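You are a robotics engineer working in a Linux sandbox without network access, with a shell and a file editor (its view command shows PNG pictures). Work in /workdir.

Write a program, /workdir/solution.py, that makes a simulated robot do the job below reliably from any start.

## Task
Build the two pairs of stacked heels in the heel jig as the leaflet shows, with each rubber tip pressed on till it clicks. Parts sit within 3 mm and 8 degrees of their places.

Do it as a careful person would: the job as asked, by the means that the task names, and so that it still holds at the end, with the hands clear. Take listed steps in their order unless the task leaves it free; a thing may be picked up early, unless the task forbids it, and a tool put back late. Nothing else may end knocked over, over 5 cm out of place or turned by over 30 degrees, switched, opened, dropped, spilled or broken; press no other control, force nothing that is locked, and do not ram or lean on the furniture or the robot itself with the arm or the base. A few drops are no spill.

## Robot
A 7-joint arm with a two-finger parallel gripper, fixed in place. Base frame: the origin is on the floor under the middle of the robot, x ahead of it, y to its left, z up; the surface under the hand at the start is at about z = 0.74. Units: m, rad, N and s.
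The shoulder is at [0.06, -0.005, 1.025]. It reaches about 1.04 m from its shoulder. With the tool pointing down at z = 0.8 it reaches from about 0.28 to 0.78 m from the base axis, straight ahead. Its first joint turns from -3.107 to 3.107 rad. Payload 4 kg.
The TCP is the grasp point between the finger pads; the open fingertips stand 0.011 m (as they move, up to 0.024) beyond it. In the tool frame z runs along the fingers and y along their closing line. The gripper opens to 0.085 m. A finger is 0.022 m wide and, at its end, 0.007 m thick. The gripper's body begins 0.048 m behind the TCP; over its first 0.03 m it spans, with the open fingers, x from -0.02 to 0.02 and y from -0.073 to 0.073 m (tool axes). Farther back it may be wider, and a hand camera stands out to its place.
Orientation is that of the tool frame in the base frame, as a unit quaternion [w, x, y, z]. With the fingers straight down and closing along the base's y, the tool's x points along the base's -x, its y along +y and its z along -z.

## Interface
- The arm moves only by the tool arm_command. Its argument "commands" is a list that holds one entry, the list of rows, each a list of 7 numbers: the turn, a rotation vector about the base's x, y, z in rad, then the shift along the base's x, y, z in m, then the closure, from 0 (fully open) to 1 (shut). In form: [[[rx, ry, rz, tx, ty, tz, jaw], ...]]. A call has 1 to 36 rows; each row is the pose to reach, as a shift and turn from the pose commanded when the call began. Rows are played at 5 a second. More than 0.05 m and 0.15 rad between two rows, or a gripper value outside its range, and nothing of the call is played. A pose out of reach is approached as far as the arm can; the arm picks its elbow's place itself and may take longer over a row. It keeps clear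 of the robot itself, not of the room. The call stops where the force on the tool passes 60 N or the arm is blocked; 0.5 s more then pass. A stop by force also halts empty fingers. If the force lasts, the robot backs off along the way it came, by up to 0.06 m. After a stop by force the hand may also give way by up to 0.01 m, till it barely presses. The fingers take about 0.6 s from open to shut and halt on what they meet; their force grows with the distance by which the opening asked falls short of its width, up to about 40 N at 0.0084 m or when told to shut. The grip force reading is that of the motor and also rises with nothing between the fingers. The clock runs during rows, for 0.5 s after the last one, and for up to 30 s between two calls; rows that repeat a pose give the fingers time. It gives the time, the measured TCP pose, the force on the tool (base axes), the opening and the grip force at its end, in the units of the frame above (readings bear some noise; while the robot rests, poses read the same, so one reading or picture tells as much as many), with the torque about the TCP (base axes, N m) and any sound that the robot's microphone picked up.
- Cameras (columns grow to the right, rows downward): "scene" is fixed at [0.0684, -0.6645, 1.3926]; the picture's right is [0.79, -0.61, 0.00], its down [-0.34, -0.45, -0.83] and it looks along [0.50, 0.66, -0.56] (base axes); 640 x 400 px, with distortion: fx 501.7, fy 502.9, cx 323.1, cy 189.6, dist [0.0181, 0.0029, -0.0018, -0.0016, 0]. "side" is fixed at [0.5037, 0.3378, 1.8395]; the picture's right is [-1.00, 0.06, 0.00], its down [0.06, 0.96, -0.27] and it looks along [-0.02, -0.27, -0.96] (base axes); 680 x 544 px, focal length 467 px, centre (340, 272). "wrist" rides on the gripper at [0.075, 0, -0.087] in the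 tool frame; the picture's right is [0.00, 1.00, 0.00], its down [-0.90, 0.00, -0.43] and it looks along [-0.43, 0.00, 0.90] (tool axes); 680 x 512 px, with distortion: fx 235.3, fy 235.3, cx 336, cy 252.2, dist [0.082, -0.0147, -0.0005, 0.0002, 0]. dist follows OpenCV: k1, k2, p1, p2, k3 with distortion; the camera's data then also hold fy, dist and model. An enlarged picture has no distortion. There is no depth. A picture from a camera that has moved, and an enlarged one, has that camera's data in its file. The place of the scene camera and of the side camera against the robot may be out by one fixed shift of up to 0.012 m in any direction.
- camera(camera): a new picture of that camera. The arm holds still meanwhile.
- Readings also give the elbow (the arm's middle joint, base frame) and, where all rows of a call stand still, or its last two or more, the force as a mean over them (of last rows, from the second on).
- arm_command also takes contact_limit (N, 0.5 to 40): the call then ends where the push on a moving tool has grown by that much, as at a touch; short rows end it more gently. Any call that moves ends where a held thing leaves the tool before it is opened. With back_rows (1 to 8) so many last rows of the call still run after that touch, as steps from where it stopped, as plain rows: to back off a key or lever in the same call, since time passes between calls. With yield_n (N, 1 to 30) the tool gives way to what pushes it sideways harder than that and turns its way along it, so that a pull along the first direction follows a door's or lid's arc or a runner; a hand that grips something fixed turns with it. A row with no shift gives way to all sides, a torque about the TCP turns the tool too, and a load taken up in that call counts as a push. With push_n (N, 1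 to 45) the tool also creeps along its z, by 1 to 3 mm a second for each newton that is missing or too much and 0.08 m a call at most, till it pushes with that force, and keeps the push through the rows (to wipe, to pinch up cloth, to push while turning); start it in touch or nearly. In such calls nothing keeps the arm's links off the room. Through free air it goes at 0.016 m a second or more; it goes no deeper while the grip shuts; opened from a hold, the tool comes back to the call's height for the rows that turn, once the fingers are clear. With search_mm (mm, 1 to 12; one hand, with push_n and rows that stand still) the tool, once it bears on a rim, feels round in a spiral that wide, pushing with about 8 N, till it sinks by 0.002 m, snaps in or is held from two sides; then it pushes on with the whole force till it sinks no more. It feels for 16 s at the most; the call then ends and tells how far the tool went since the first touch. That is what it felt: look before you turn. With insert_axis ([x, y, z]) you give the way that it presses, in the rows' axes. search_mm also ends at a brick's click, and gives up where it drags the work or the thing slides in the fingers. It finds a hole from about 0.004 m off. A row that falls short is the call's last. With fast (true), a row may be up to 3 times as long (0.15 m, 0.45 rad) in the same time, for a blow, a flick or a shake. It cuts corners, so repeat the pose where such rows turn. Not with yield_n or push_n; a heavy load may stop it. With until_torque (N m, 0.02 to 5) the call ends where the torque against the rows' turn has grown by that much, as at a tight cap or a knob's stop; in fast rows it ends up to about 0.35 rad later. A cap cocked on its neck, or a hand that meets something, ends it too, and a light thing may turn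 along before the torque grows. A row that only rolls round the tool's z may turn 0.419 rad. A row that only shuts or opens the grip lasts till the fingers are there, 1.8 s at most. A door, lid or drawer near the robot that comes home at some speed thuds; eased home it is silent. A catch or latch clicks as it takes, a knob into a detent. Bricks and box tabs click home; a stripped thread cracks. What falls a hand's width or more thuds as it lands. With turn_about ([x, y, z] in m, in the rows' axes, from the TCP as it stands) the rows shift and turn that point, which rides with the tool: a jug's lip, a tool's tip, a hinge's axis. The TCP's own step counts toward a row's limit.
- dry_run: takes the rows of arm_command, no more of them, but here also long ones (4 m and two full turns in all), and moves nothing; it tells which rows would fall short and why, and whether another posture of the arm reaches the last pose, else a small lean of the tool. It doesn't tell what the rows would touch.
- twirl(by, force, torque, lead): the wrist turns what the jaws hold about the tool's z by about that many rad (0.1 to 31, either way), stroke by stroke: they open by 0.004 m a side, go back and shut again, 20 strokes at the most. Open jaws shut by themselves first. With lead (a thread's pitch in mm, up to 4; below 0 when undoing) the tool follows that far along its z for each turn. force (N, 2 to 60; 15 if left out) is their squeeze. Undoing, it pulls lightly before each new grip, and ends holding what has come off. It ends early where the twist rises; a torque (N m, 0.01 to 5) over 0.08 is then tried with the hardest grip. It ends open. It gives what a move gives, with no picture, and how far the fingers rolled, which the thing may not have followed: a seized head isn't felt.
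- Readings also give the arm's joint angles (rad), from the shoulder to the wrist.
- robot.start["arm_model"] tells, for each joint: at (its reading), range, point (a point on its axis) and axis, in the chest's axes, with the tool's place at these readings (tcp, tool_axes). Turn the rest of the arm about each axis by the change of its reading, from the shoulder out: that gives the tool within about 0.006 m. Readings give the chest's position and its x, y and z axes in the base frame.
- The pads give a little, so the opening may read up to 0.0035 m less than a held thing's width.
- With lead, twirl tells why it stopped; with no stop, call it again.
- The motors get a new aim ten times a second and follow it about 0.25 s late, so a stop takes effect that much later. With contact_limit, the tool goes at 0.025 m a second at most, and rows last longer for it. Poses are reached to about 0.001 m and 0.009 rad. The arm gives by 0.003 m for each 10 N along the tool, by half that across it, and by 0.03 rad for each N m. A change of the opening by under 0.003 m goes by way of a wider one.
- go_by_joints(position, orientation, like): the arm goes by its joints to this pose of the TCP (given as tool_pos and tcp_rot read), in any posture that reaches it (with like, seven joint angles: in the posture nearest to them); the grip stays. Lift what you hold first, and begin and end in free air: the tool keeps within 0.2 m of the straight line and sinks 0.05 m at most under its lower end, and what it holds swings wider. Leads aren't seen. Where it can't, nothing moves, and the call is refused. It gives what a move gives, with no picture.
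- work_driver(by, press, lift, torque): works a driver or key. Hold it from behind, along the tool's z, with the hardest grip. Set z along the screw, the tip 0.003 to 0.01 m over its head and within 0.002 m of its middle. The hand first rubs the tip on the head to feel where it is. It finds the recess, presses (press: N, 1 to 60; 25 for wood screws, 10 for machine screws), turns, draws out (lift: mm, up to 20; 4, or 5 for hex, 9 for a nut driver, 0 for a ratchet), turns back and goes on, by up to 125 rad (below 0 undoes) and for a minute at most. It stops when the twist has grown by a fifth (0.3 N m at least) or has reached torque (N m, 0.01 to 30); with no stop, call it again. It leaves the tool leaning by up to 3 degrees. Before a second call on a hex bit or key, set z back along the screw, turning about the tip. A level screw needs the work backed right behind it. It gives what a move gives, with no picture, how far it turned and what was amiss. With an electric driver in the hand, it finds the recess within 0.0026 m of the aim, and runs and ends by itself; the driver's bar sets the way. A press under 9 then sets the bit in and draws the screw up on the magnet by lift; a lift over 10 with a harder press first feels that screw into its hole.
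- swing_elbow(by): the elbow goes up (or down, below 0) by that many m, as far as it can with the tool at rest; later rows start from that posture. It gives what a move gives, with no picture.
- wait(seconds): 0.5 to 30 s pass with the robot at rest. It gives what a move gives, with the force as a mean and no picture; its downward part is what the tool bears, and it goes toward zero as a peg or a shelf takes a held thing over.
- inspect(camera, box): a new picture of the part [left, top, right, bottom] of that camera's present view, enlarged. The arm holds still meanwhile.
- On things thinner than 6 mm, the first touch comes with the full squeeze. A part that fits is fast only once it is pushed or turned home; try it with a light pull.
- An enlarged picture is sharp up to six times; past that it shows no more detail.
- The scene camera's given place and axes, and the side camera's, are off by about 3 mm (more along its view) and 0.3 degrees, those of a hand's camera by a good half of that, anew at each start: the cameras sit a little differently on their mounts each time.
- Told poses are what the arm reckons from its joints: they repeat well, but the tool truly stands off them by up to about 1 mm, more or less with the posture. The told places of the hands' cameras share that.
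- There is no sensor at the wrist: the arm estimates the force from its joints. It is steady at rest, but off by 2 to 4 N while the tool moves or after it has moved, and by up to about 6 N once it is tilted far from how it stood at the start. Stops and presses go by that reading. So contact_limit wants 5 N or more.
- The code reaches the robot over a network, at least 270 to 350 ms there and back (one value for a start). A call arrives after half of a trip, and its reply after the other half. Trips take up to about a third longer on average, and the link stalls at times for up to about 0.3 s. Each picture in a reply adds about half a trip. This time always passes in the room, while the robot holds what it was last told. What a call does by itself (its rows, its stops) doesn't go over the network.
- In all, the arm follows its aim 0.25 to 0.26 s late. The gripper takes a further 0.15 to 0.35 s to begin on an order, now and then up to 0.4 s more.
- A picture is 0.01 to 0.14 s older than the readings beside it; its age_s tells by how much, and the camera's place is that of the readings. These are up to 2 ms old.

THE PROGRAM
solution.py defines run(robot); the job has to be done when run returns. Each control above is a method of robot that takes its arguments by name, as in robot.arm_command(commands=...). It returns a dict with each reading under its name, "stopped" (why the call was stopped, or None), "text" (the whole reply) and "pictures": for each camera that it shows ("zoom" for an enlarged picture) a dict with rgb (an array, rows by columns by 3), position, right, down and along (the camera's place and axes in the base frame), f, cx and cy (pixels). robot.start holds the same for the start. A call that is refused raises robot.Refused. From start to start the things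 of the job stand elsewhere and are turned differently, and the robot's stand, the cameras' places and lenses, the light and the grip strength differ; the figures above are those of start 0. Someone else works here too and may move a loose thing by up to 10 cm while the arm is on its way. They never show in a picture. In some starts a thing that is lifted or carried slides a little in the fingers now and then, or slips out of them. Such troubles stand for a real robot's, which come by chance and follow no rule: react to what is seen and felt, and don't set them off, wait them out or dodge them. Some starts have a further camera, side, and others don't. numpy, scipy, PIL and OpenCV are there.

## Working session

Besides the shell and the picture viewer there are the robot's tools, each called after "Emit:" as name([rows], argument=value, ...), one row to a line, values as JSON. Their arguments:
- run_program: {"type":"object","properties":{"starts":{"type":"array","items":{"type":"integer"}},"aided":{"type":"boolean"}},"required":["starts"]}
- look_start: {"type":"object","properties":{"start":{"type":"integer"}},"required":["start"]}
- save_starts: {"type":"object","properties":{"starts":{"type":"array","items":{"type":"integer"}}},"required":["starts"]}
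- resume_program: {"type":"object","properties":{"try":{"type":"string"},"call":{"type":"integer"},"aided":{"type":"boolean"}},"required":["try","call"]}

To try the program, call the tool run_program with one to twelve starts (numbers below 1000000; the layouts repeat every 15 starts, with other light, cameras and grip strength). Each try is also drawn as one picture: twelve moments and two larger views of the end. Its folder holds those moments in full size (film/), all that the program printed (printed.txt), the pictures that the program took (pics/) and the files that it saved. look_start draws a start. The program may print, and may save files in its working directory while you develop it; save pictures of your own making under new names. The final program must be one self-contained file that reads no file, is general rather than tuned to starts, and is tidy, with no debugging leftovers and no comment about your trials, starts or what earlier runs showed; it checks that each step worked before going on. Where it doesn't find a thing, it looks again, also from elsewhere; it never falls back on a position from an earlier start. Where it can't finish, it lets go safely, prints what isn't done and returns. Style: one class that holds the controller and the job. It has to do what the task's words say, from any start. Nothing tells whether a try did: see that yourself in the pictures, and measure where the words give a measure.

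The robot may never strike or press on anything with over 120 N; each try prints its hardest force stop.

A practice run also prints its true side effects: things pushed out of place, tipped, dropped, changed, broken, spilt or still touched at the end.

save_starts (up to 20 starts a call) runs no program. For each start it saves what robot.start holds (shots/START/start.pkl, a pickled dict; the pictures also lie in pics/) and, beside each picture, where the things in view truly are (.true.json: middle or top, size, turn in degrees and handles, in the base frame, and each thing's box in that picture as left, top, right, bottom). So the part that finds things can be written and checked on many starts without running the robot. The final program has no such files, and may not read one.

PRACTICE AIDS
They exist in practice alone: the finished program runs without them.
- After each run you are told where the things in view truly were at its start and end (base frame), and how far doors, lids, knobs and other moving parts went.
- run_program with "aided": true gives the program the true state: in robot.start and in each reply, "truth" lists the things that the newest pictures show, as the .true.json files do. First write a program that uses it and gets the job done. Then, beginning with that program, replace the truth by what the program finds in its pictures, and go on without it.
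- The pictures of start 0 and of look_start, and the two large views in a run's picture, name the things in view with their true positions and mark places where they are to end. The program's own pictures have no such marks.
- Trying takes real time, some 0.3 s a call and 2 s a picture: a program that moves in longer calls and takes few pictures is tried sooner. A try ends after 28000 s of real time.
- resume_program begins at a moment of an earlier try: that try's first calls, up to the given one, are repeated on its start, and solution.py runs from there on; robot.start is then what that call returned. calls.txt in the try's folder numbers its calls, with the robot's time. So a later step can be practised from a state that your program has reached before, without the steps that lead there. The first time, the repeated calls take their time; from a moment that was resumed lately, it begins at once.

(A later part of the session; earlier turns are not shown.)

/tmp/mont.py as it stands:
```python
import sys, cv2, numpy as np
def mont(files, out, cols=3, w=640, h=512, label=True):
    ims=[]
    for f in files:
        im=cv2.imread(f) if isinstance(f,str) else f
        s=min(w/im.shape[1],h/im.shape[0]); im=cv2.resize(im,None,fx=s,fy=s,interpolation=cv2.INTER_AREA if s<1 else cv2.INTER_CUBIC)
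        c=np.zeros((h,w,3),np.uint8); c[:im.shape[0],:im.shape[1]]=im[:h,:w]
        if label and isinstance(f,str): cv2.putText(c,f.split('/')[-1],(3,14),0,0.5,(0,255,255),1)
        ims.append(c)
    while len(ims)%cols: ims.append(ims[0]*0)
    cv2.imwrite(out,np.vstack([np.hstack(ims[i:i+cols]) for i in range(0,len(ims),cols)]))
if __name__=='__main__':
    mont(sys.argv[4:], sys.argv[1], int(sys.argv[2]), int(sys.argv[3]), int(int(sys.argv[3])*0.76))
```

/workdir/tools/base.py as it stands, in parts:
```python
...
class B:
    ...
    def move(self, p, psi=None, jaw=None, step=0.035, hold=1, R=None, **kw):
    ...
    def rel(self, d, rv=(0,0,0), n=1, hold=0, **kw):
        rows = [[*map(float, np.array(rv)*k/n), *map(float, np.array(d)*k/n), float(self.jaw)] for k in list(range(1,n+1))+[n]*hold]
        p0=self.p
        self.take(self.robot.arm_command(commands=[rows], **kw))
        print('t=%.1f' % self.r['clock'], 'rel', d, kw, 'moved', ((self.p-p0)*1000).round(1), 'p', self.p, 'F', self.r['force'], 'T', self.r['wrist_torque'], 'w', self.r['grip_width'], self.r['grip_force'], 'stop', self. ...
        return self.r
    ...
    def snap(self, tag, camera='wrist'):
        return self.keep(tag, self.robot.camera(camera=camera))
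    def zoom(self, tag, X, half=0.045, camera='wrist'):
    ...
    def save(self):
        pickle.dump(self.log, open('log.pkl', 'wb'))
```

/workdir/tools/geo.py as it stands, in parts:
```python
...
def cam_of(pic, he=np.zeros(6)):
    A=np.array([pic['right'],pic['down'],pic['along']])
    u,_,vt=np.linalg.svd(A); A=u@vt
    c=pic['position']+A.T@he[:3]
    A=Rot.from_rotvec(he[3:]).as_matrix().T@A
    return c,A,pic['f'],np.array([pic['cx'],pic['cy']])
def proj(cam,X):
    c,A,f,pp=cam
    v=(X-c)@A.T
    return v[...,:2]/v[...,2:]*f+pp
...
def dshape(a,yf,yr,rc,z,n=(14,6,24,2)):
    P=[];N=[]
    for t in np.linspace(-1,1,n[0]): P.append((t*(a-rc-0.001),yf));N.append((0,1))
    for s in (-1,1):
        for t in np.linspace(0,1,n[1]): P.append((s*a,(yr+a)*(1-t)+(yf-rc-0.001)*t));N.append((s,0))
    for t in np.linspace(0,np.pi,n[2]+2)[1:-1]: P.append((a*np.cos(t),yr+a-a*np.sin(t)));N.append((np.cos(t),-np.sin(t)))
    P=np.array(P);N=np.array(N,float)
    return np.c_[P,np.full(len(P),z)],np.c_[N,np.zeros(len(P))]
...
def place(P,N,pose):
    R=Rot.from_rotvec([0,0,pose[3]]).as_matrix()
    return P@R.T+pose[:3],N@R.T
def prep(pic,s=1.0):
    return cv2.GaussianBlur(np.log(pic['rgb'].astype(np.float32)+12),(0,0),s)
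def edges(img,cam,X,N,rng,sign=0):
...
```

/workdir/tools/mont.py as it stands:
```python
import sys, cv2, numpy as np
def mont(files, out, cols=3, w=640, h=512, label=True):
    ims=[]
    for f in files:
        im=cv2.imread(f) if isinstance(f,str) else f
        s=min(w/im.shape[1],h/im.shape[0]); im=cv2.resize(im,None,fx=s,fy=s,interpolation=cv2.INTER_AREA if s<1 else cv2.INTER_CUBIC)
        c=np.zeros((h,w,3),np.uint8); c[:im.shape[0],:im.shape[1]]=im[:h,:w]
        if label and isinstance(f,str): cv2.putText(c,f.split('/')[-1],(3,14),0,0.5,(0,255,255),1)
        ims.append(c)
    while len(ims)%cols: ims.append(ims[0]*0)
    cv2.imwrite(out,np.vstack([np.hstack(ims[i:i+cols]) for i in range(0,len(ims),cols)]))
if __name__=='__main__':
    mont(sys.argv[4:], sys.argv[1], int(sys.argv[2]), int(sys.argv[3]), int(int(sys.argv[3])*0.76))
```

View /tmp/a.png

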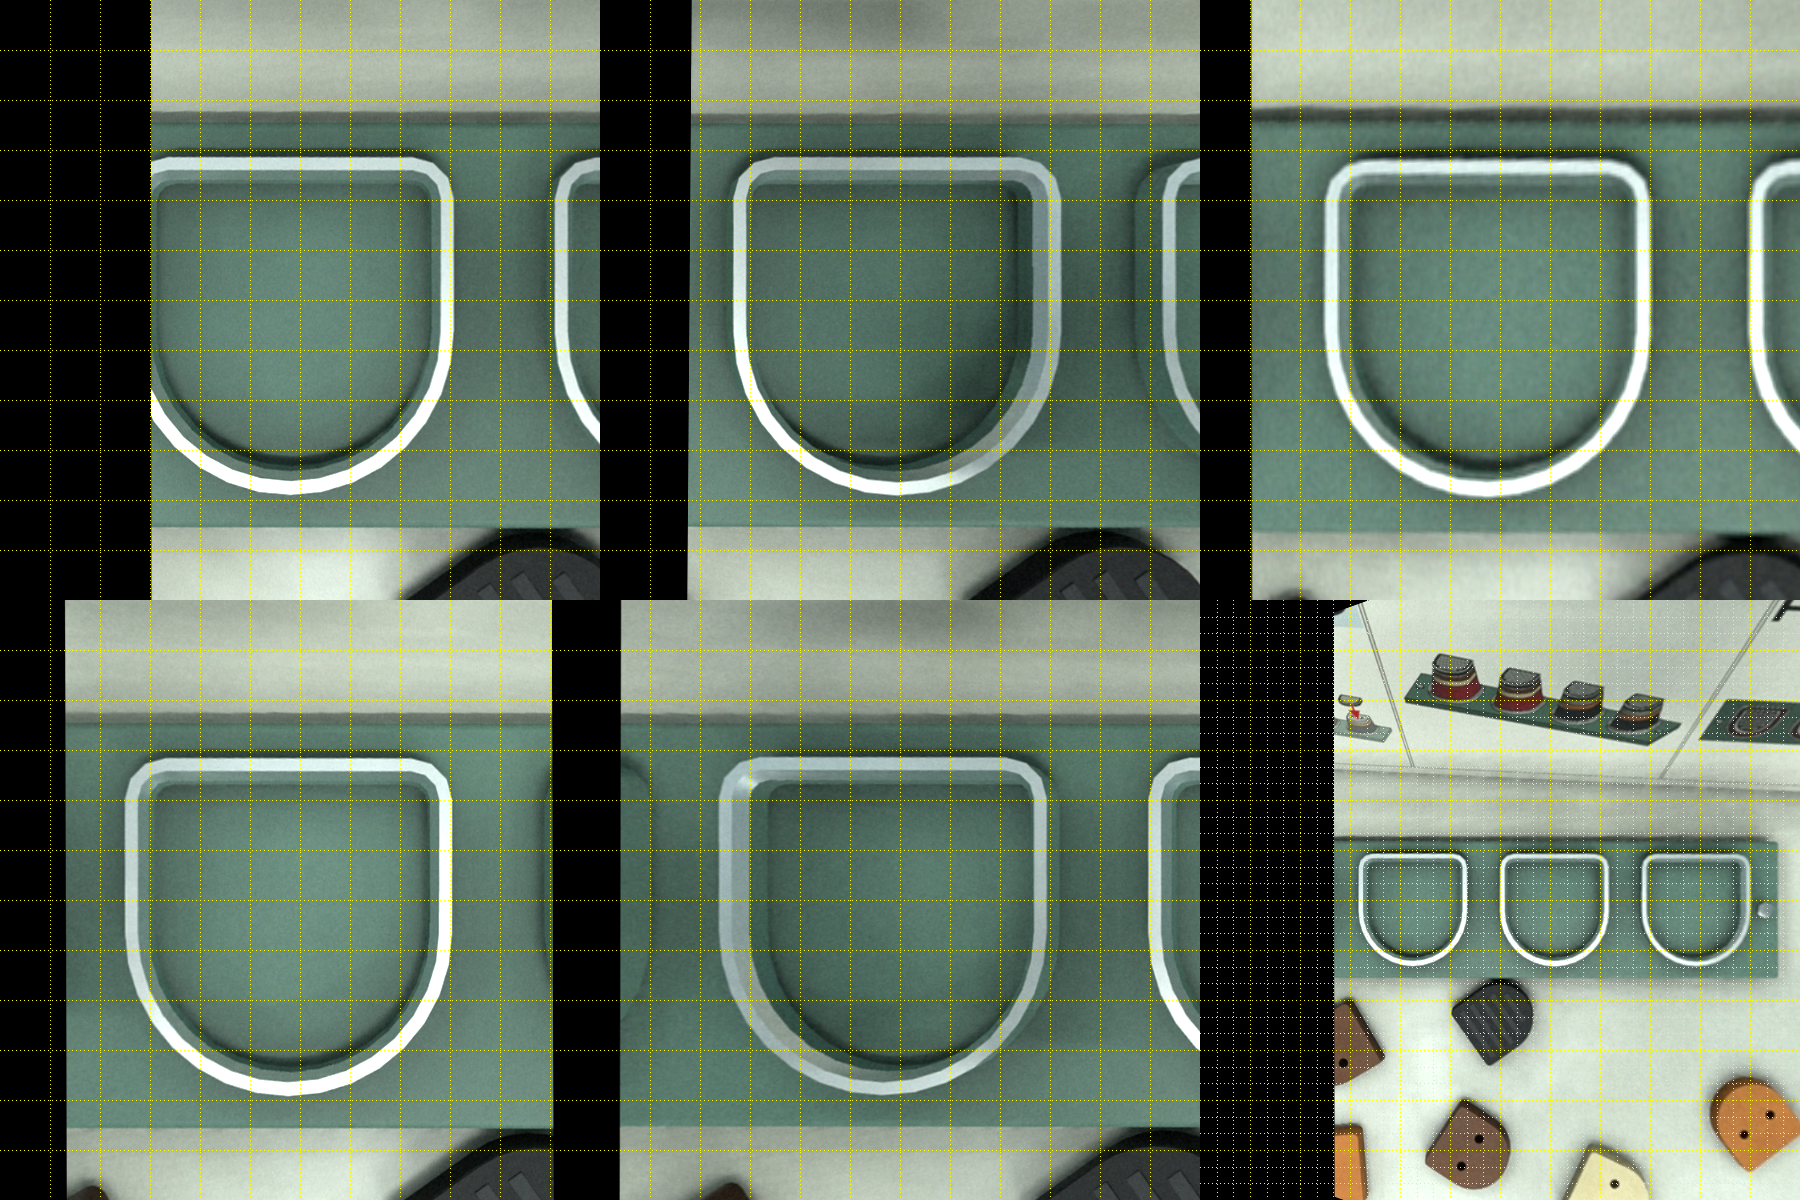

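```bash
cd /workdir; cat > /tmp/ba3.py <<'EOF'
import sys; sys.path.insert(0,'tools')
from geo import *; from mont import mont
L=[e for e in pickle.load(open('runs/004_start0/log.pkl','rb')) if e['tag']=='jig']
he=np.array([0.21,1.07,-0.89,-1.61,-1.49,-0.8])/1000
for e in L: e['img']=prep(e['pic'])
x=np.array([635,9.5,758,-1570.8,85,32.3,2.5,66.6])
def model(x):
    p=x/1000
    out=[];
    for k in range(4):
        a=p[5];yf=0.024+(p[7]-0.056)/2;yr=yf-p[7]
        for j,o in enumerate((0,p[6])):
            P,N=dshape(a-o,yf-o,yr+o,0.008,0);P[:,0]+=(k-1.5)*p[4]
            out.append((*place(P,N,p[:4]),np.full(len(P),j)))
    return [np.concatenate([o[i] for o in out]) for i in range(3)]
x[0]=639
for rng in (14,10,6,4,3,3):
    X,N,g=model(x);obs=[]
    for e in L:
        u,n,s=edges(e['img'],cam_of(e['pic'],he),X,N,rng,sign=np.where(g==0,-1,1));obs.append((u,n,np.minimum(s/0.2,1)))
    def res(x):
        X,N,g=model(x)
        return np.concatenate([w*((proj(cam_of(e['pic'],he),X)-u)*n).sum(1) for e,(u,n,w) in zip(L,obs)])
    x=least_squares(res,x,loss='cauchy',f_scale=1).x;print(x.round(2),np.sqrt((res(x)**2).mean()))
EOF
python3 /tmp/ba3.py
cat > /tmp/e.py <<'EOF'
def run(robot):
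    b = B(robot)
    T = robot.start['truth']
    J = np.array([0.639, 0.0095])
    # fingertip reach at several openings
    b.move([0.56, 0.22, 0.9], -np.pi/2)
    b.move([0.58, 0.22, 0.79], -np.pi/2)
    for jaw in (0.0, 0.25, 0.45, 1.0):
        b.move([0.58, 0.22, 0.772], -np.pi/2, jaw=jaw, hold=5)
        b.rel([0, 0, -0.03], n=15, contact_limit=6)
        b.rel([0, 0, 0], n=3)
        b.move([0.58, 0.22, 0.78], -np.pi/2)
    b.move([0.58, 0.22, 0.86], -np.pi/2, jaw=0.15)
    for idx, off, zg, zp in ((6, 0.004, 0.778, 0.785), (10, 0.0025, 0.763, 0.800), (8, 0.002, 0.763, 0.81), (13, 0.0017, 0.763, 0.82)):
        t = T[idx]; a = np.radians(t['yaw'])
        X = np.array(t['centre'][:2])
        # closing line along the part's y: tool x along the part's +-x
        s = 0 if abs(a) < 2.0 else -np.sign(a) * np.pi
        psi = a + s
        b.move([*b.p[:2], 0.86], jaw=0.15)
        b.move([*X, 0.86], psi)
        b.move([*X, 0.80], psi)
        b.move([*X, zg], psi, step=0.01)
        b.zoom('pre', [*X, 0.75], 0.045)
        b.jaw = 1.0
        b.rel([0, 0, 0], n=1, hold=3)
        b.zoom('held', [*X, 0.75], 0.045)
        b.move([*X, 0.85], psi, step=0.015)
        b.zoom('up', b.p - [0, 0, 0.012], 0.045)
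        tgt = J + [-off, -0.1275]
        pp = -np.pi / 2 if s == 0 else np.pi / 2
        b.move([*tgt, 0.86], pp)
        b.snap('over')
        b.move([*tgt, zp + 0.03], pp)
        b.move([*tgt, zp + 0.03], pp)
        b.zoom('over', b.p - [0, 0, 0.02], 0.05)
        b.zoom('sc', b.p - [0, 0, 0.02], 0.07, 'scene')
        for k in range(8):
            b.rel([0, 0, -0.005], n=2, hold=2, contact_limit=10)
            if b.r['stopped']: break
        b.rel([0, 0, 0], n=3)
        b.zoom('down', b.p - [0, 0, 0.02], 0.05)
        b.zoom('sc', b.p - [0, 0, 0.02], 0.07, 'scene')
        print([ (t['name'], t['centre'], t['yaw'], t['tilt']) for t in b.log[-1]['truth'] if np.linalg.norm(np.array(t['centre'][:2]) - tgt) < 0.03])
        b.jaw = 0.15
        b.rel([0, 0, 0], n=1, hold=3)
        b.move([*tgt, 0.87], pp)
        b.zoom('after', [*tgt, 0.79], 0.05)
        print([ (t['name'], t['centre'], t['yaw'], t['tilt']) for t in b.log[-1]['truth'] if np.linalg.norm(np.array(t['centre'][:2]) - tgt) < 0.03])
    b.move([*tgt, 0.845], pp, jaw=1.0, hold=5)
    b.rel([0, 0, -0.02], n=10, contact_limit=6)
    for k in range(7):
        b.rel([0, 0, -0.002], n=1, hold=2)
        if b.r['force'][2] > 50: break
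    b.zoom('sc', b.p - [0, 0, 0.02], 0.07, 'scene')
    b.move([*tgt, 0.87], pp)
    b.zoom('sc', [*tgt, 0.79], 0.05, 'scene')
    b.save()
EOF
sed -i "s/'chest axes', 'truth'/'chest axes', \"joints allow a turn about the tool's z of\", 'truth'/" tools/base.py
cat tools/base.py /tmp/e.py > solution.py
```

```text
[  636.65     9.85   759.04 -1583.29    84.21    32.22     2.82    69.02] 3.687843227756846
[  636.12     9.82   759.16 -1572.97    84.2     32.17     2.7     70.59] 2.212584181146577
[  636.14     9.82   759.16 -1570.91    84.19    32.12     2.63    70.61] 0.7905986382239755
[  636.15     9.83   759.16 -1570.6     84.19    32.12     2.62    70.6 ] 0.513133795516996
[  636.13     9.82   759.16 -1570.75    84.19    32.12     2.62    70.58] 0.4248584395808065
[  636.13     9.82   759.15 -1570.76    84.19    32.12     2.62    70.58] 0.42275875005537383
```

```bash
cd /workdir; sed -i 's/x\[0\]=639/x[0]=634;x[2]=759;x[4]=84/' /tmp/ba3.py; python3 /tmp/ba3.py; sed -i 's/J = np.array(\[0.639, 0.0095\])/J = np.array([0.6342, 0.0098])/; s/-0.1275/-0.126/' /tmp/e.py; cat tools/base.py /tmp/e.py > solution.py
```

```text
[  633.94     9.81   759.17 -1572.39    84.22    32.15     2.61    66.24] 1.3319232872947664
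[  633.93     9.81   759.18 -1572.44    84.21    32.15     2.61    66.24] 0.4641976416139368
[  633.93     9.81   759.18 -1572.38    84.21    32.14     2.61    66.24] 0.3763096002834851
[  633.93     9.81   759.18 -1572.39    84.21    32.14     2.61    66.24] 0.3764585851040887
[  633.93     9.81   759.18 -1572.39    84.21    32.14     2.61    66.24] 0.376511536139374
[  633.93     9.81   759.18 -1572.4     84.21    32.14     2.61    66.24] 0.3759342258733501
```

Emit:
run_program(starts=[0], aided=true)

```text
start 0: the program ran to its end; ended at 226 s after 149 calls; force stops 0; side effects: none; picture: runs/005_start0/film.png
truly, at the start (base frame, m): red heel core middle [0.483, 0.289, 0.767], turned 153.0 degrees; cream heel lift middle [0.499, 0.2, 0.744], turned -90.0 degrees; brown heel lift middle [0.479, 0.017, 0.744], turned -33.0 degrees; red heel core middle [0.782, -0.341, 0.767], turned 163.0 degrees; cream heel lift middle [0.451, -0.068, 0.744], turned -25.0 degrees; brown heel lift middle [0.543, 0.104, 0.744], turned -150.0 degrees; black heel core middle [0.597, -0.264, 0.767], turned -99.0 degrees; orange heel lift middle [0.468, 0.11, 0.744], turned -175.0 degrees; grey heel lift middle [0.505, -0.312, 0.744], turned 74.0 degrees; black heel core middle [0.583, 0.468, 0.767], turned -87.0 degrees; orange heel lift middle [0.5, -0.156, 0.744], turned 127.0 degrees; grey heel lift middle [0.718, 0.283, 0.744], turned 43.0 degrees; rubber heel tip middle [0.625, 0.345, 0.744], turned -130.0 degrees; rubber heel tip middle [0.554, -0.383, 0.744], turned -14.0 degrees; rubber heel tip middle [0.491, 0.431, 0.744], turned 2.0 degrees; rubber heel tip middle [0.563, 0.002, 0.744], turned 35.0 degrees
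truly, at the end (base frame, m): red heel core middle [0.483, 0.289, 0.767], turned 153.0 degrees; cream heel lift middle [0.499, 0.2, 0.744], turned -90.0 degrees; brown heel lift middle [0.479, 0.017, 0.744], turned -33.0 degrees; red heel core middle [0.782, -0.341, 0.767], turned 163.0 degrees; cream heel lift middle [0.451, -0.068, 0.744], turned -25.0 degrees; brown heel lift middle [0.543, 0.104, 0.744], turned -150.0 degrees; black heel core middle [0.631, -0.116, 0.779], turned -90.0 degrees; orange heel lift middle [0.468, 0.11, 0.744], turned -175.0 degrees; grey heel lift middle [0.633, -0.116, 0.797], turned -90.0 degrees; black heel core middle [0.583, 0.468, 0.767], turned -87.0 degrees; orange heel lift middle [0.633, -0.116, 0.788], turned -90.0 degrees; grey heel lift middle [0.718, 0.283, 0.744], turned 43.0 degrees; rubber heel tip middle [0.625, 0.345, 0.744], turned -130.0 degrees; rubber heel tip middle [0.633, -0.116, 0.807], turned -90.0 degrees; rubber heel tip middle [0.491, 0.431, 0.744], turned 2.0 degrees; rubber heel tip middle [0.563, 0.002, 0.744], turned 35.0 degrees
0.12, -0.09] w 0.0724 0.0 stop None {'mean force': [0.5, 0.16, 1.93]}
t=208.2 move [ 0.6325 -0.1162  0.87  ] -1.57 err mm [ -1.3   0.6 -14.7] mrad [ 4.  1. -3.] F [1.1, -1.6, -0.5] w 0.0724 0.0 q [-0.21  0.82 -0.01  1.25  0.    1.08 -1.37]
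[('black heel core', [0.631, -0.116, 0.779], -90.0, 0), ('grey heel lift', [0.633, -0.116, 0.797], -90.0, 0), ('orange heel lift', [0.633, -0.116, 0.788], -90.0, 0), ('rubber heel tip', [0.633, -0.116, 0.807], -90.0, 0)]
t=210.8 move [ 0.6325 -0.1162  0.845 ] -1.57 err mm [ 0.1 -0.4 -0.3] mrad [ 3.  3. -3.] F [0.9, -2.3, 1.3] w 0.0 28.0 q [-0.21  0.83 -0.01  1.25  0.    1.06 -1.37]
t=213.2 rel [0, 0, -0.02] {'contact_limit': 6} moved [ 0.   0.1 -9.6] p [ 0.6326 -0.1165  0.8351] F [1.0, -0.6, 3.0] T [0.07, 0.15, 0.04] w 0.0 30.3 stop stopped in row 8: the force on the tool changed by as much as was asked; the commanded pose now lies on the row's line, as far along as the tool got {'stopped in row 8': "the force on the tool changed by as much as was asked; the commanded pose now lies on the row's line, as far along as the tool got"}
t=214.7 rel [0, 0, -0.002] {} moved [ 0.1  0.  -0.1] p [ 0.6327 -0.1165  0.835 ] F [-0.4, -0.3, 5.1] T [0.03, 0.14, 0.01] w 0.0 29.8 stop None {'mean force': [-0.45, -0.14, 5.17]}
t=216.3 rel [0, 0, -0.002] {} moved [0. 0. 0.] p [ 0.6327 -0.1165  0.835 ] F [-1.7, -0.1, 8.4] T [0.02, 0.14, -0.01] w 0.0 29.8 stop None {'mean force': [-1.57, 0.0, 8.44]}
t=217.8 rel [0, 0, -0.002] {} moved [ 0.1  0.  -0.1] p [ 0.6328 -0.1165  0.8349] F [-3.2, 0.7, 11.3] T [-0.08, 0.14, -0.04] w 0.0 29.6 stop None {'mean force': [-3.1, 0.63, 11.23]}
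t=219.2 rel [0, 0, -0.002] {} moved [ 0.1  0.  -0.1] p [ 0.6329 -0.1165  0.8348] F [-4.0, 1.2, 14.5] T [-0.11, 0.23, -0.03] w 0.0 29.5 stop None {'mean force': [-4.15, 1.2, 14.3]}
t=220.6 rel [0, 0, -0.002] {} moved [0. 0. 0.] p [ 0.6329 -0.1165  0.8348] F [-5.5, 1.4, 17.8] T [-0.1, 0.24, -0.04] w 0.0 29.7 stop None {'mean force': [-5.44, 1.32, 17.58]}
t=222.1 rel [0, 0, -0.002] {} moved [ 0.1  0.  -0.1] p [ 0.633  -0.1165  0.8347] F [-6.8, 2.2, 20.7] T [-0.21, 0.32, -0.03] w 0.0 29.4 stop None {'mean force': [-6.77, 1.87, 20.95]}
t=223.5 rel [0, 0, -0.002] {} moved [ 0.   0.  -0.1] p [ 0.633  -0.1165  0.8346] F [-7.7, 2.6, 23.8] T [-0.2, 0.4, 0.02] w 0.0 30.2 stop None {'mean force': [-7.58, 2.07, 23.5]}
t=225.5 move [ 0.6325 -0.1162  0.87  ] -1.57 err mm [  0.    0.6 -13.7] mrad [-3.  3.  6.] F [1.1, -1.3, -0.2] w 0.0 28.2 q [-0.2   0.82  0.    1.24  0.    1.09 -1.37]
```

```bash
cd /workdir; d=$(ls -d runs/* | tail -1); echo $d; grep -v ' move ' $d/printed.txt | cut -c1-260 | sed "s/'contact_limit'/cl/"; ls $d/pics/*.png | xargs -n1 basename | tr '\n' ' '
```

```text
runs/005_start0
t=11.1 rel [0, 0, -0.03] {cl: 6} moved [  0.5  -0.2 -22.2] p [0.5805 0.2197 0.7508] F [0.0, -0.3, 1.5] T [-0.1, 0.14, 0.01] w 0.0852 0.1 stop stopped in row 14: the force on the tool changed by as much as was asked; the commanded pose now lies on 
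t=12.5 rel [0, 0, 0] {} moved [0.2 0.  0. ] p [0.5807 0.2197 0.7508] F [0.6, -0.9, 1.8] T [-0.02, 0.16, -0.05] w 0.0852 0.1 stop None {'mean force': [0.5, -0.66, 1.96]}
t=18.7 rel [0, 0, -0.03] {cl: 6} moved [ -0.3   0.  -14.3] p [0.5797 0.2198 0.7578] F [0.8, 1.1, 2.4] T [-0.21, 0.15, 0.04] w 0.0639 0.1 stop stopped in row 10: the force on the tool changed by as much as was asked; the commanded pose now lies on 
t=20.2 rel [0, 0, 0] {} moved [ 0.2  0.  -0.1] p [0.5799 0.2198 0.7577] F [1.3, 0.4, 1.9] T [-0.16, 0.17, 0.02] w 0.0644 0.0 stop None {'mean force': [1.25, 0.37, 1.99]}
t=26.0 rel [0, 0, -0.03] {cl: 6} moved [ -0.4   0.1 -10.6] p [0.5796 0.2192 0.7613] F [1.8, -1.0, 3.4] T [0.04, 0.3, 0.13] w 0.0473 0.0 stop stopped in row 8: the force on the tool changed by as much as was asked; the commanded pose now lies on th
t=27.5 rel [0, 0, 0] {} moved [0.3 0.1 0. ] p [0.5799 0.2193 0.7613] F [2.1, -1.4, 2.9] T [0.11, 0.29, 0.14] w 0.0473 0.1 stop None {'mean force': [2.2, -1.33, 3.0]}
t=33.3 rel [0, 0, -0.03] {cl: 6} moved [ 0.2 -0.1 -8.8] p [0.5804 0.2197 0.7639] F [0.5, -1.3, 2.7] T [0.0, 0.08, 0.13] w 0.0 28.5 stop stopped in row 7: the force on the tool changed by as much as was asked; the commanded pose now lies on the row
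t=34.9 rel [0, 0, 0] {} moved [0.2 0.1 0. ] p [0.5806 0.2198 0.7639] F [-0.1, -2.0, 1.5] T [0.12, -0.05, 0.09] w 0.0 28.6 stop None {'mean force': [-0.04, -2.09, 1.58]}
t=48.7 rel [0, 0, 0] {} moved [ 0.1 -0.1  0.5] p [ 0.5967 -0.2635  0.7782] F [0.1, 0.3, 1.1] T [-0.18, 0.05, -0.11] w 0.0529 39.9 stop None {'mean force': [-0.08, 0.01, 1.1]}
t=60.1 rel [0, 0, -0.005] {cl: 10} moved [-0.4 -0.6 -5. ] p [ 0.6302 -0.1167  0.8102] F [2.3, 0.4, 0.4] T [-0.15, 0.4, 0.08] w 0.0529 39.8 stop None {'mean force': [2.6, 0.27, 0.56]}
t=61.7 rel [0, 0, -0.005] {cl: 10} moved [ 0.   0.  -5.2] p [ 0.6302 -0.1167  0.805 ] F [1.0, -1.7, -0.1] T [0.24, 0.13, 0.06] w 0.0529 39.9 stop None {'mean force': [1.24, -0.99, -0.08]}
t=63.4 rel [0, 0, -0.005] {cl: 10} moved [-0.2  0.2 -4.9] p [ 0.63   -0.1165  0.8001] F [1.6, -1.5, -0.3] T [0.08, 0.28, -0.03] w 0.0529 39.8 stop None {'mean force': [1.71, -1.62, -0.07]}
t=65.1 rel [0, 0, -0.005] {cl: 10} moved [ 0.2  0.  -4.8] p [ 0.6302 -0.1165  0.7953] F [1.3, -1.0, -1.1] T [0.08, 0.18, 0.08] w 0.0529 39.6 stop None {'mean force': [1.29, -1.3, -0.95]}
t=66.7 rel [0, 0, -0.005] {cl: 10} moved [ 0.4  0.1 -4.9] p [ 0.6306 -0.1164  0.7904] F [0.8, -0.6, -0.5] T [-0.01, 0.05, 0.11] w 0.0529 39.2 stop None {'mean force': [0.72, -0.37, -0.38]}
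t=68.4 rel [0, 0, -0.005] {cl: 10} moved [ 0.4 -0.1 -0.2] p [ 0.631  -0.1165  0.7902] F [-0.7, -1.0, 7.0] T [0.13, 0.19, 0.18] w 0.0529 40.1 stop None {'mean force': [-0.83, -0.72, 6.94]}
t=70.0 rel [0, 0, -0.005] {cl: 10} moved [0.1 0.  0. ] p [ 0.6311 -0.1165  0.7902] F [-3.6, 0.2, 16.0] T [0.13, 0.21, 0.08] w 0.0529 40.1 stop None {'mean force': [-3.76, 0.11, 15.65]}
t=71.7 rel [0, 0, -0.005] {cl: 10} moved [ 0.   0.2 -0.1] p [ 0.6311 -0.1163  0.7901] F [-6.9, 0.9, 23.8] T [0.13, 0.26, 0.03] w 0.0529 40.0 stop None {'mean force': [-6.75, 0.84, 23.61]}
t=73.2 rel [0, 0, 0] {} moved [0.  0.1 0. ] p [ 0.6311 -0.1162  0.7901] F [-7.2, 0.9, 23.9] T [0.15, 0.21, 0.0] w 0.0529 39.5 stop None {'mean force': [-7.18, 0.93, 23.92]}
[('black heel core', [0.63, -0.116, 0.779], -90.0, 0)]
t=76.8 rel [0, 0, 0] {} moved [ 0.1 -0.1 -0.5] p [ 0.6312 -0.1163  0.7896] F [0.9, -0.1, 2.4] T [-0.13, 0.11, -0.01] w 0.0724 0.1 stop None {'mean force': [0.22, 0.08, 2.44]}
[('black heel core', [0.63, -0.116, 0.779], -90.0, 0)]
t=88.3 rel [0, 0, 0] {} moved [ 0.2 -0.1  0.4] p [ 0.4999 -0.1557  0.7631] F [1.3, -0.5, 0.7] T [0.05, 0.23, -0.07] w 0.0479 39.2 stop None {'mean force': [1.35, -0.48, 0.7]}
t=103.2 rel [0, 0, -0.005] {cl: 10} moved [ 0.1 -0.2 -4.6] p [ 0.6322 -0.1174  0.8251] F [1.4, -0.7, 2.1] T [-0.05, 0.28, 0.01] w 0.0479 40.3 stop None {'mean force': [0.92, -0.6, 1.54]}
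t=104.9 rel [0, 0, -0.005] {cl: 10} moved [ 0.   0.  -5.2] p [ 0.6322 -0.1174  0.8199] F [-1.4, -2.1, 2.1] T [0.18, -0.26, 0.03] w 0.0479 39.5 stop None {'mean force': [-0.93, -2.04, 1.69]}
t=106.5 rel [0, 0, -0.005] {cl: 10} moved [-0.6  0.4 -5. ] p [ 0.6316 -0.117   0.8149] F [1.6, 1.5, -0.1] T [-0.29, 0.23, 0.0] w 0.0479 39.5 stop None {'mean force': [1.41, 1.48, -0.15]}
t=108.2 rel [0, 0, -0.005] {cl: 10} moved [ 0.1  0.  -4.6] p [ 0.6317 -0.117   0.8103] F [1.3, -2.8, 0.3] T [0.28, 0.23, 0.07] w 0.0479 39.8 stop None {'mean force': [1.19, -2.34, 0.07]}
t=109.9 rel [0, 0, -0.005] {cl: 10} moved [ 0.8 -0.1 -3.3] p [ 0.6325 -0.1171  0.807 ] F [0.9, -2.7, 3.6] T [0.34, 0.25, 0.0] w 0.0479 39.2 stop None {'mean force': [0.94, -2.79, 3.67]}
t=111.5 rel [0, 0, -0.005] {cl: 10} moved [ 0.1  0.1 -0.1] p [ 0.6326 -0.117   0.8069] F [-0.2, -3.6, 11.3] T [0.5, 0.39, 0.07] w 0.0479 39.8 stop None {'mean force': [-0.67, -3.4, 11.51]}
t=113.2 rel [0, 0, -0.005] {cl: 10} moved [ 0.2  0.  -0.1] p [ 0.6328 -0.117   0.8068] F [-2.2, -3.4, 19.1] T [0.6, 0.48, 0.12] w 0.0479 40.1 stop None {'mean force': [-2.28, -3.36, 19.14]}
t=115.0 rel [0, 0, -0.005] {cl: 10} moved [ 0.1  0.  -0.1] p [ 0.6329 -0.117   0.8067] F [-5.5, -2.4, 26.8] T [0.5, 0.47, 0.07] w 0.0479 39.8 stop None {'mean force': [-5.4, -2.84, 26.47]}
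t=116.4 rel [0, 0, 0] {} moved [0. 0. 0.] p [ 0.6329 -0.117   0.8067] F [-4.9, -2.4, 26.8] T [0.45, 0.56, 0.09] w 0.0479 40.1 stop None {'mean force': [-4.88, -2.44, 26.72]}
[('black heel core', [0.631, -0.116, 0.779], -90.0, 0), ('orange heel lift', [0.633, -0.116, 0.788], -90.0, 0)]
t=120.3 rel [0, 0, 0] {} moved [ 0.8 -0.6 -0.4] p [ 0.6337 -0.1176  0.8063] F [0.0, -1.0, 0.8] T [0.02, 0.04, -0.07] w 0.0728 0.1 stop None {'mean force': [-0.1, -1.1, 1.09]}
[('black heel core', [0.63, -0.116, 0.779], -90.0, 0), ('orange heel lift', [0.632, -0.116, 0.788], -90.0, 0)]
t=132.5 rel [0, 0, 0] {} moved [ 0.  -0.1  0.1] p [ 0.5049 -0.3119  0.7635] F [0.8, -1.3, 0.9] T [0.1, 0.17, -0.04] w 0.0461 39.8 stop None {'mean force': [1.05, -0.99, 0.84]}
t=148.1 rel [0, 0, -0.005] {cl: 10} moved [ 0.4 -0.2 -5.1] p [ 0.6323 -0.1167  0.8349] F [2.3, 0.7, 2.8] T [-0.21, 0.38, 0.04] w 0.0461 40.5 stop None {'mean force': [2.21, 0.69, 2.81]}
t=149.8 rel [0, 0, -0.005] {cl: 10} moved [-0.6  0.3 -5. ] p [ 0.6317 -0.1164  0.8299] F [1.1, -2.6, 3.1] T [0.33, 0.16, 0.02] w 0.0461 39.5 stop None {'mean force': [0.95, -1.8, 3.11]}
t=151.4 rel [0, 0, -0.005] {cl: 10} moved [ 0.3  0.1 -5.1] p [ 0.632  -0.1163  0.8248] F [1.0, -1.8, 0.3] T [0.18, 0.22, 0.02] w 0.0461 40.0 stop None {'mean force': [1.25, -1.74, 1.11]}
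t=153.1 rel [0, 0, -0.005] {cl: 10} moved [ 0.  -0.1 -5.2] p [ 0.632  -0.1164  0.8196] F [0.9, -1.7, 1.7] T [0.11, 0.1, -0.01] w 0.0461 39.5 stop None {'mean force': [0.98, -1.88, 2.0]}
t=154.7 rel [0, 0, -0.005] {cl: 10} moved [ 0.2  0.4 -3.1] p [ 0.6322 -0.116   0.8165] F [0.9, -1.5, 4.2] T [0.08, 0.21, -0.05] w 0.0461 39.4 stop None {'mean force': [1.18, -1.4, 4.09]}
t=156.3 rel [0, 0, -0.005] {cl: 10} moved [ 0.5 -0.1 -0.2] p [ 0.6327 -0.1161  0.8163] F [-0.9, -1.1, 11.3] T [-0.01, 0.26, -0.08] w 0.0461 39.5 stop None {'mean force': [-0.94, -1.19, 11.24]}
t=158.0 rel [0, 0, -0.005] {cl: 10} moved [ 0.5 -0.2  0.1] p [ 0.6332 -0.1163  0.8164] F [-2.0, -0.5, 18.2] T [0.03, 0.39, -0.04] w 0.0461 39.9 stop None {'mean force': [-2.66, -0.32, 18.36]}
t=159.6 rel [0, 0, -0.005] {cl: 10} moved [ 0.   0.  -0.1] p [ 0.6332 -0.1163  0.8163] F [-5.3, 1.0, 25.6] T [-0.17, 0.39, -0.01] w 0.0461 39.9 stop None {'mean force': [-5.47, 1.03, 25.54]}
t=161.2 rel [0, 0, 0] {} moved [ 0.1 -0.1  0. ] p [ 0.6333 -0.1164  0.8163] F [-5.1, 1.0, 25.6] T [-0.14, 0.4, -0.02] w 0.0461 40.0 stop None {'mean force': [-5.17, 1.01, 25.6]}
[('black heel core', [0.631, -0.116, 0.779], -90.0, 0), ('grey heel lift', [0.633, -0.116, 0.797], -90.0, 1), ('orange heel lift', [0.633, -0.116, 0.788], -90.0, 0)]
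t=164.8 rel [0, 0, 0] {} moved [ 0.4 -0.3 -0.8] p [ 0.6337 -0.1167  0.8155] F [-0.3, 0.2, -0.2] T [-0.14, -0.09, -0.01] w 0.0728 0.0 stop None {'mean force': [-0.17, 0.62, 0.62]}
[('black heel core', [0.631, -0.116, 0.779], -90.0, 0), ('grey heel lift', [0.633, -0.116, 0.797], -90.0, 0), ('orange heel lift', [0.633, -0.116, 0.788], -90.0, 0)]
t=177.5 rel [0, 0, 0] {} moved [-0.1  0.1 -0.1] p [ 0.5541 -0.3828  0.7635] F [0.8, 0.8, 0.8] T [-0.25, 0.08, 0.02] w 0.0444 39.5 stop None {'mean force': [1.44, 0.81, 1.08]}
t=190.0 rel [0, 0, -0.005] {cl: 10} moved [-0.5  0.3 -5.3] p [ 0.6326 -0.1157  0.8452] F [0.5, 0.1, 1.4] T [-0.09, -0.06, 0.09] w 0.0444 39.9 stop None {'mean force': [0.91, 0.05, 1.54]}
t=191.6 rel [0, 0, -0.005] {cl: 10} moved [ 0.2  0.  -5. ] p [ 0.6328 -0.1157  0.8402] F [0.5, 0.6, 0.6] T [-0.13, 0.1, 0.04] w 0.0444 40.1 stop None {'mean force': [0.29, 0.42, 0.76]}
t=193.3 rel [0, 0, -0.005] {cl: 10} moved [ 0.4 -0.2 -4.9] p [ 0.6332 -0.1159  0.8353] F [0.4, 0.4, 0.9] T [-0.18, -0.01, 0.09] w 0.0444 39.6 stop None {'mean force': [0.53, 0.63, 0.98]}
t=195.0 rel [0, 0, -0.005] {cl: 10} moved [-0.4  0.3 -4.8] p [ 0.6328 -0.1156  0.8305] F [0.9, 0.4, -0.3] T [-0.1, 0.15, 0.04] w 0.0444 40.1 stop None {'mean force': [1.44, 0.45, 0.75]}
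t=196.6 rel [0, 0, -0.005] {cl: 10} moved [ 0.2 -0.2 -3.6] p [ 0.633  -0.1158  0.8269] F [0.2, -1.5, 3.4] T [0.2, 0.04, 0.01] w 0.0444 39.3 stop None {'mean force': [0.17, -1.7, 3.46]}
t=198.3 rel [0, 0, -0.005] {cl: 10} moved [ 0.  -0.5 -1. ] p [ 0.633  -0.1163  0.8259] F [-1.6, 0.9, 9.3] T [-0.2, 0.15, 0.06] w 0.0444 40.4 stop None {'mean force': [-2.43, 0.42, 9.42], 'heard': 'snap'}
t=199.9 rel [0, 0, -0.005] {cl: 10} moved [ 0.2 -0.1 -0.1] p [ 0.6332 -0.1164  0.8258] F [-4.4, 0.9, 17.7] T [-0.14, 0.39, 0.13] w 0.0444 40.2 stop None {'mean force': [-4.51, 0.81, 17.44]}
t=201.7 rel [0, 0, -0.005] {cl: 10} moved [0. 0. 0.] p [ 0.6332 -0.1164  0.8258] F [-7.8, 1.4, 25.4] T [-0.09, 0.39, 0.16] w 0.0444 39.3 stop None {'mean force': [-7.76, 1.37, 25.31]}
t=203.1 rel [0, 0, 0] {} moved [0. 0. 0.] p [ 0.6332 -0.1164  0.8258] F [-7.8, 1.0, 25.6] T [-0.03, 0.38, 0.17] w 0.0444 39.5 stop None {'mean force': [-7.79, 1.19, 25.57]}
[('black heel core', [0.631, -0.116, 0.779], -90.0, 0), ('grey heel lift', [0.633, -0.116, 0.797], -90.0, 0), ('orange heel lift', [0.633, -0.116, 0.788], -90.0, 0), ('rubber heel tip', [0.633, -0.116, 0.807], -90.0, 0)]
t=206.7 rel [0, 0, 0] {} moved [ 0.8  0.3 -0.6] p [ 0.634  -0.1161  0.8252] F [0.6, -0.1, 0.8] T [-0.14, 0.12, -0.09] w 0.0724 0.0 stop None {'mean force': [0.5, 0.16, 1.93]}
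[('black heel core', [0.631, -0.116, 0.779], -90.0, 0), ('grey heel lift', [0.633, -0.116, 0.797], -90.0, 0), ('orange heel lift', [0.633, -0.116, 0.788], -90.0, 0), ('rubber heel tip', [0.633, -0.116, 0.807], -90.0, 0)]
t=213.2 rel [0, 0, -0.02] {cl: 6} moved [ 0.   0.1 -9.6] p [ 0.6326 -0.1165  0.8351] F [1.0, -0.6, 3.0] T [0.07, 0.15, 0.04] w 0.0 30.3 stop stopped in row 8: the force on the tool changed by as much as was asked; the commanded pose now lies on th
t=214.7 rel [0, 0, -0.002] {} moved [ 0.1  0.  -0.1] p [ 0.6327 -0.1165  0.835 ] F [-0.4, -0.3, 5.1] T [0.03, 0.14, 0.01] w 0.0 29.8 stop None {'mean force': [-0.45, -0.14, 5.17]}
t=216.3 rel [0, 0, -0.002] {} moved [0. 0. 0.] p [ 0.6327 -0.1165  0.835 ] F [-1.7, -0.1, 8.4] T [0.02, 0.14, -0.01] w 0.0 29.8 stop None {'mean force': [-1.57, 0.0, 8.44]}
t=217.8 rel [0, 0, -0.002] {} moved [ 0.1  0.  -0.1] p [ 0.6328 -0.1165  0.8349] F [-3.2, 0.7, 11.3] T [-0.08, 0.14, -0.04] w 0.0 29.6 stop None {'mean force': [-3.1, 0.63, 11.23]}
t=219.2 rel [0, 0, -0.002] {} moved [ 0.1  0.  -0.1] p [ 0.6329 -0.1165  0.8348] F [-4.0, 1.2, 14.5] T [-0.11, 0.23, -0.03] w 0.0 29.5 stop None {'mean force': [-4.15, 1.2, 14.3]}
t=220.6 rel [0, 0, -0.002] {} moved [0. 0. 0.] p [ 0.6329 -0.1165  0.8348] F [-5.5, 1.4, 17.8] T [-0.1, 0.24, -0.04] w 0.0 29.7 stop None {'mean force': [-5.44, 1.32, 17.58]}
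t=222.1 rel [0, 0, -0.002] {} moved [ 0.1  0.  -0.1] p [ 0.633  -0.1165  0.8347] F [-6.8, 2.2, 20.7] T [-0.21, 0.32, -0.03] w 0.0 29.4 stop None {'mean force': [-6.77, 1.87, 20.95]}
t=223.5 rel [0, 0, -0.002] {} moved [ 0.   0.  -0.1] p [ 0.633  -0.1165  0.8346] F [-7.7, 2.6, 23.8] T [-0.2, 0.4, 0.02] w 0.0 30.2 stop None {'mean force': [-7.58, 2.07, 23.5]}
000_scene.png 000_side.png 000_wrist.png 031_zoom.png 033_zoom.png 036_zoom.png 038_wrist.png 042_zoom.png 043_zoom.png 055_zoom.png 056_zoom.png 060_zoom.png 066_zoom.png 069_zoom.png 071_zoom.png 075_wrist.png 078_zoom.png 079_zoom.png 092_zoom.png 093_zoom.png 097_zoom.png 103_zoom.png 105_zoom.png 107_zoom.png 111_wrist.png 114_zoom.png 115_zoom.png 127_zoom.png 128_zoom.png 132_zoom.png 138_zoom.png 140_zoom.png 142_zoom.png 145_wrist.png 148_zoom.png 149_zoom.png 160_zoom.png 161_zoom.png 165_zoom.png 176_zoom.png 178_zoom.png 
```

```bash
cd /workdir; d=runs/005_start0/pics; python3 tools/mont.py /tmp/a.png 4 480 $d/{033,036,042,060,071,078,092,097,107,114,127,132,142,148,160,165}_zoom.png $d/{043,093,161,176}_zoom.png
```

```text
(no output)
```

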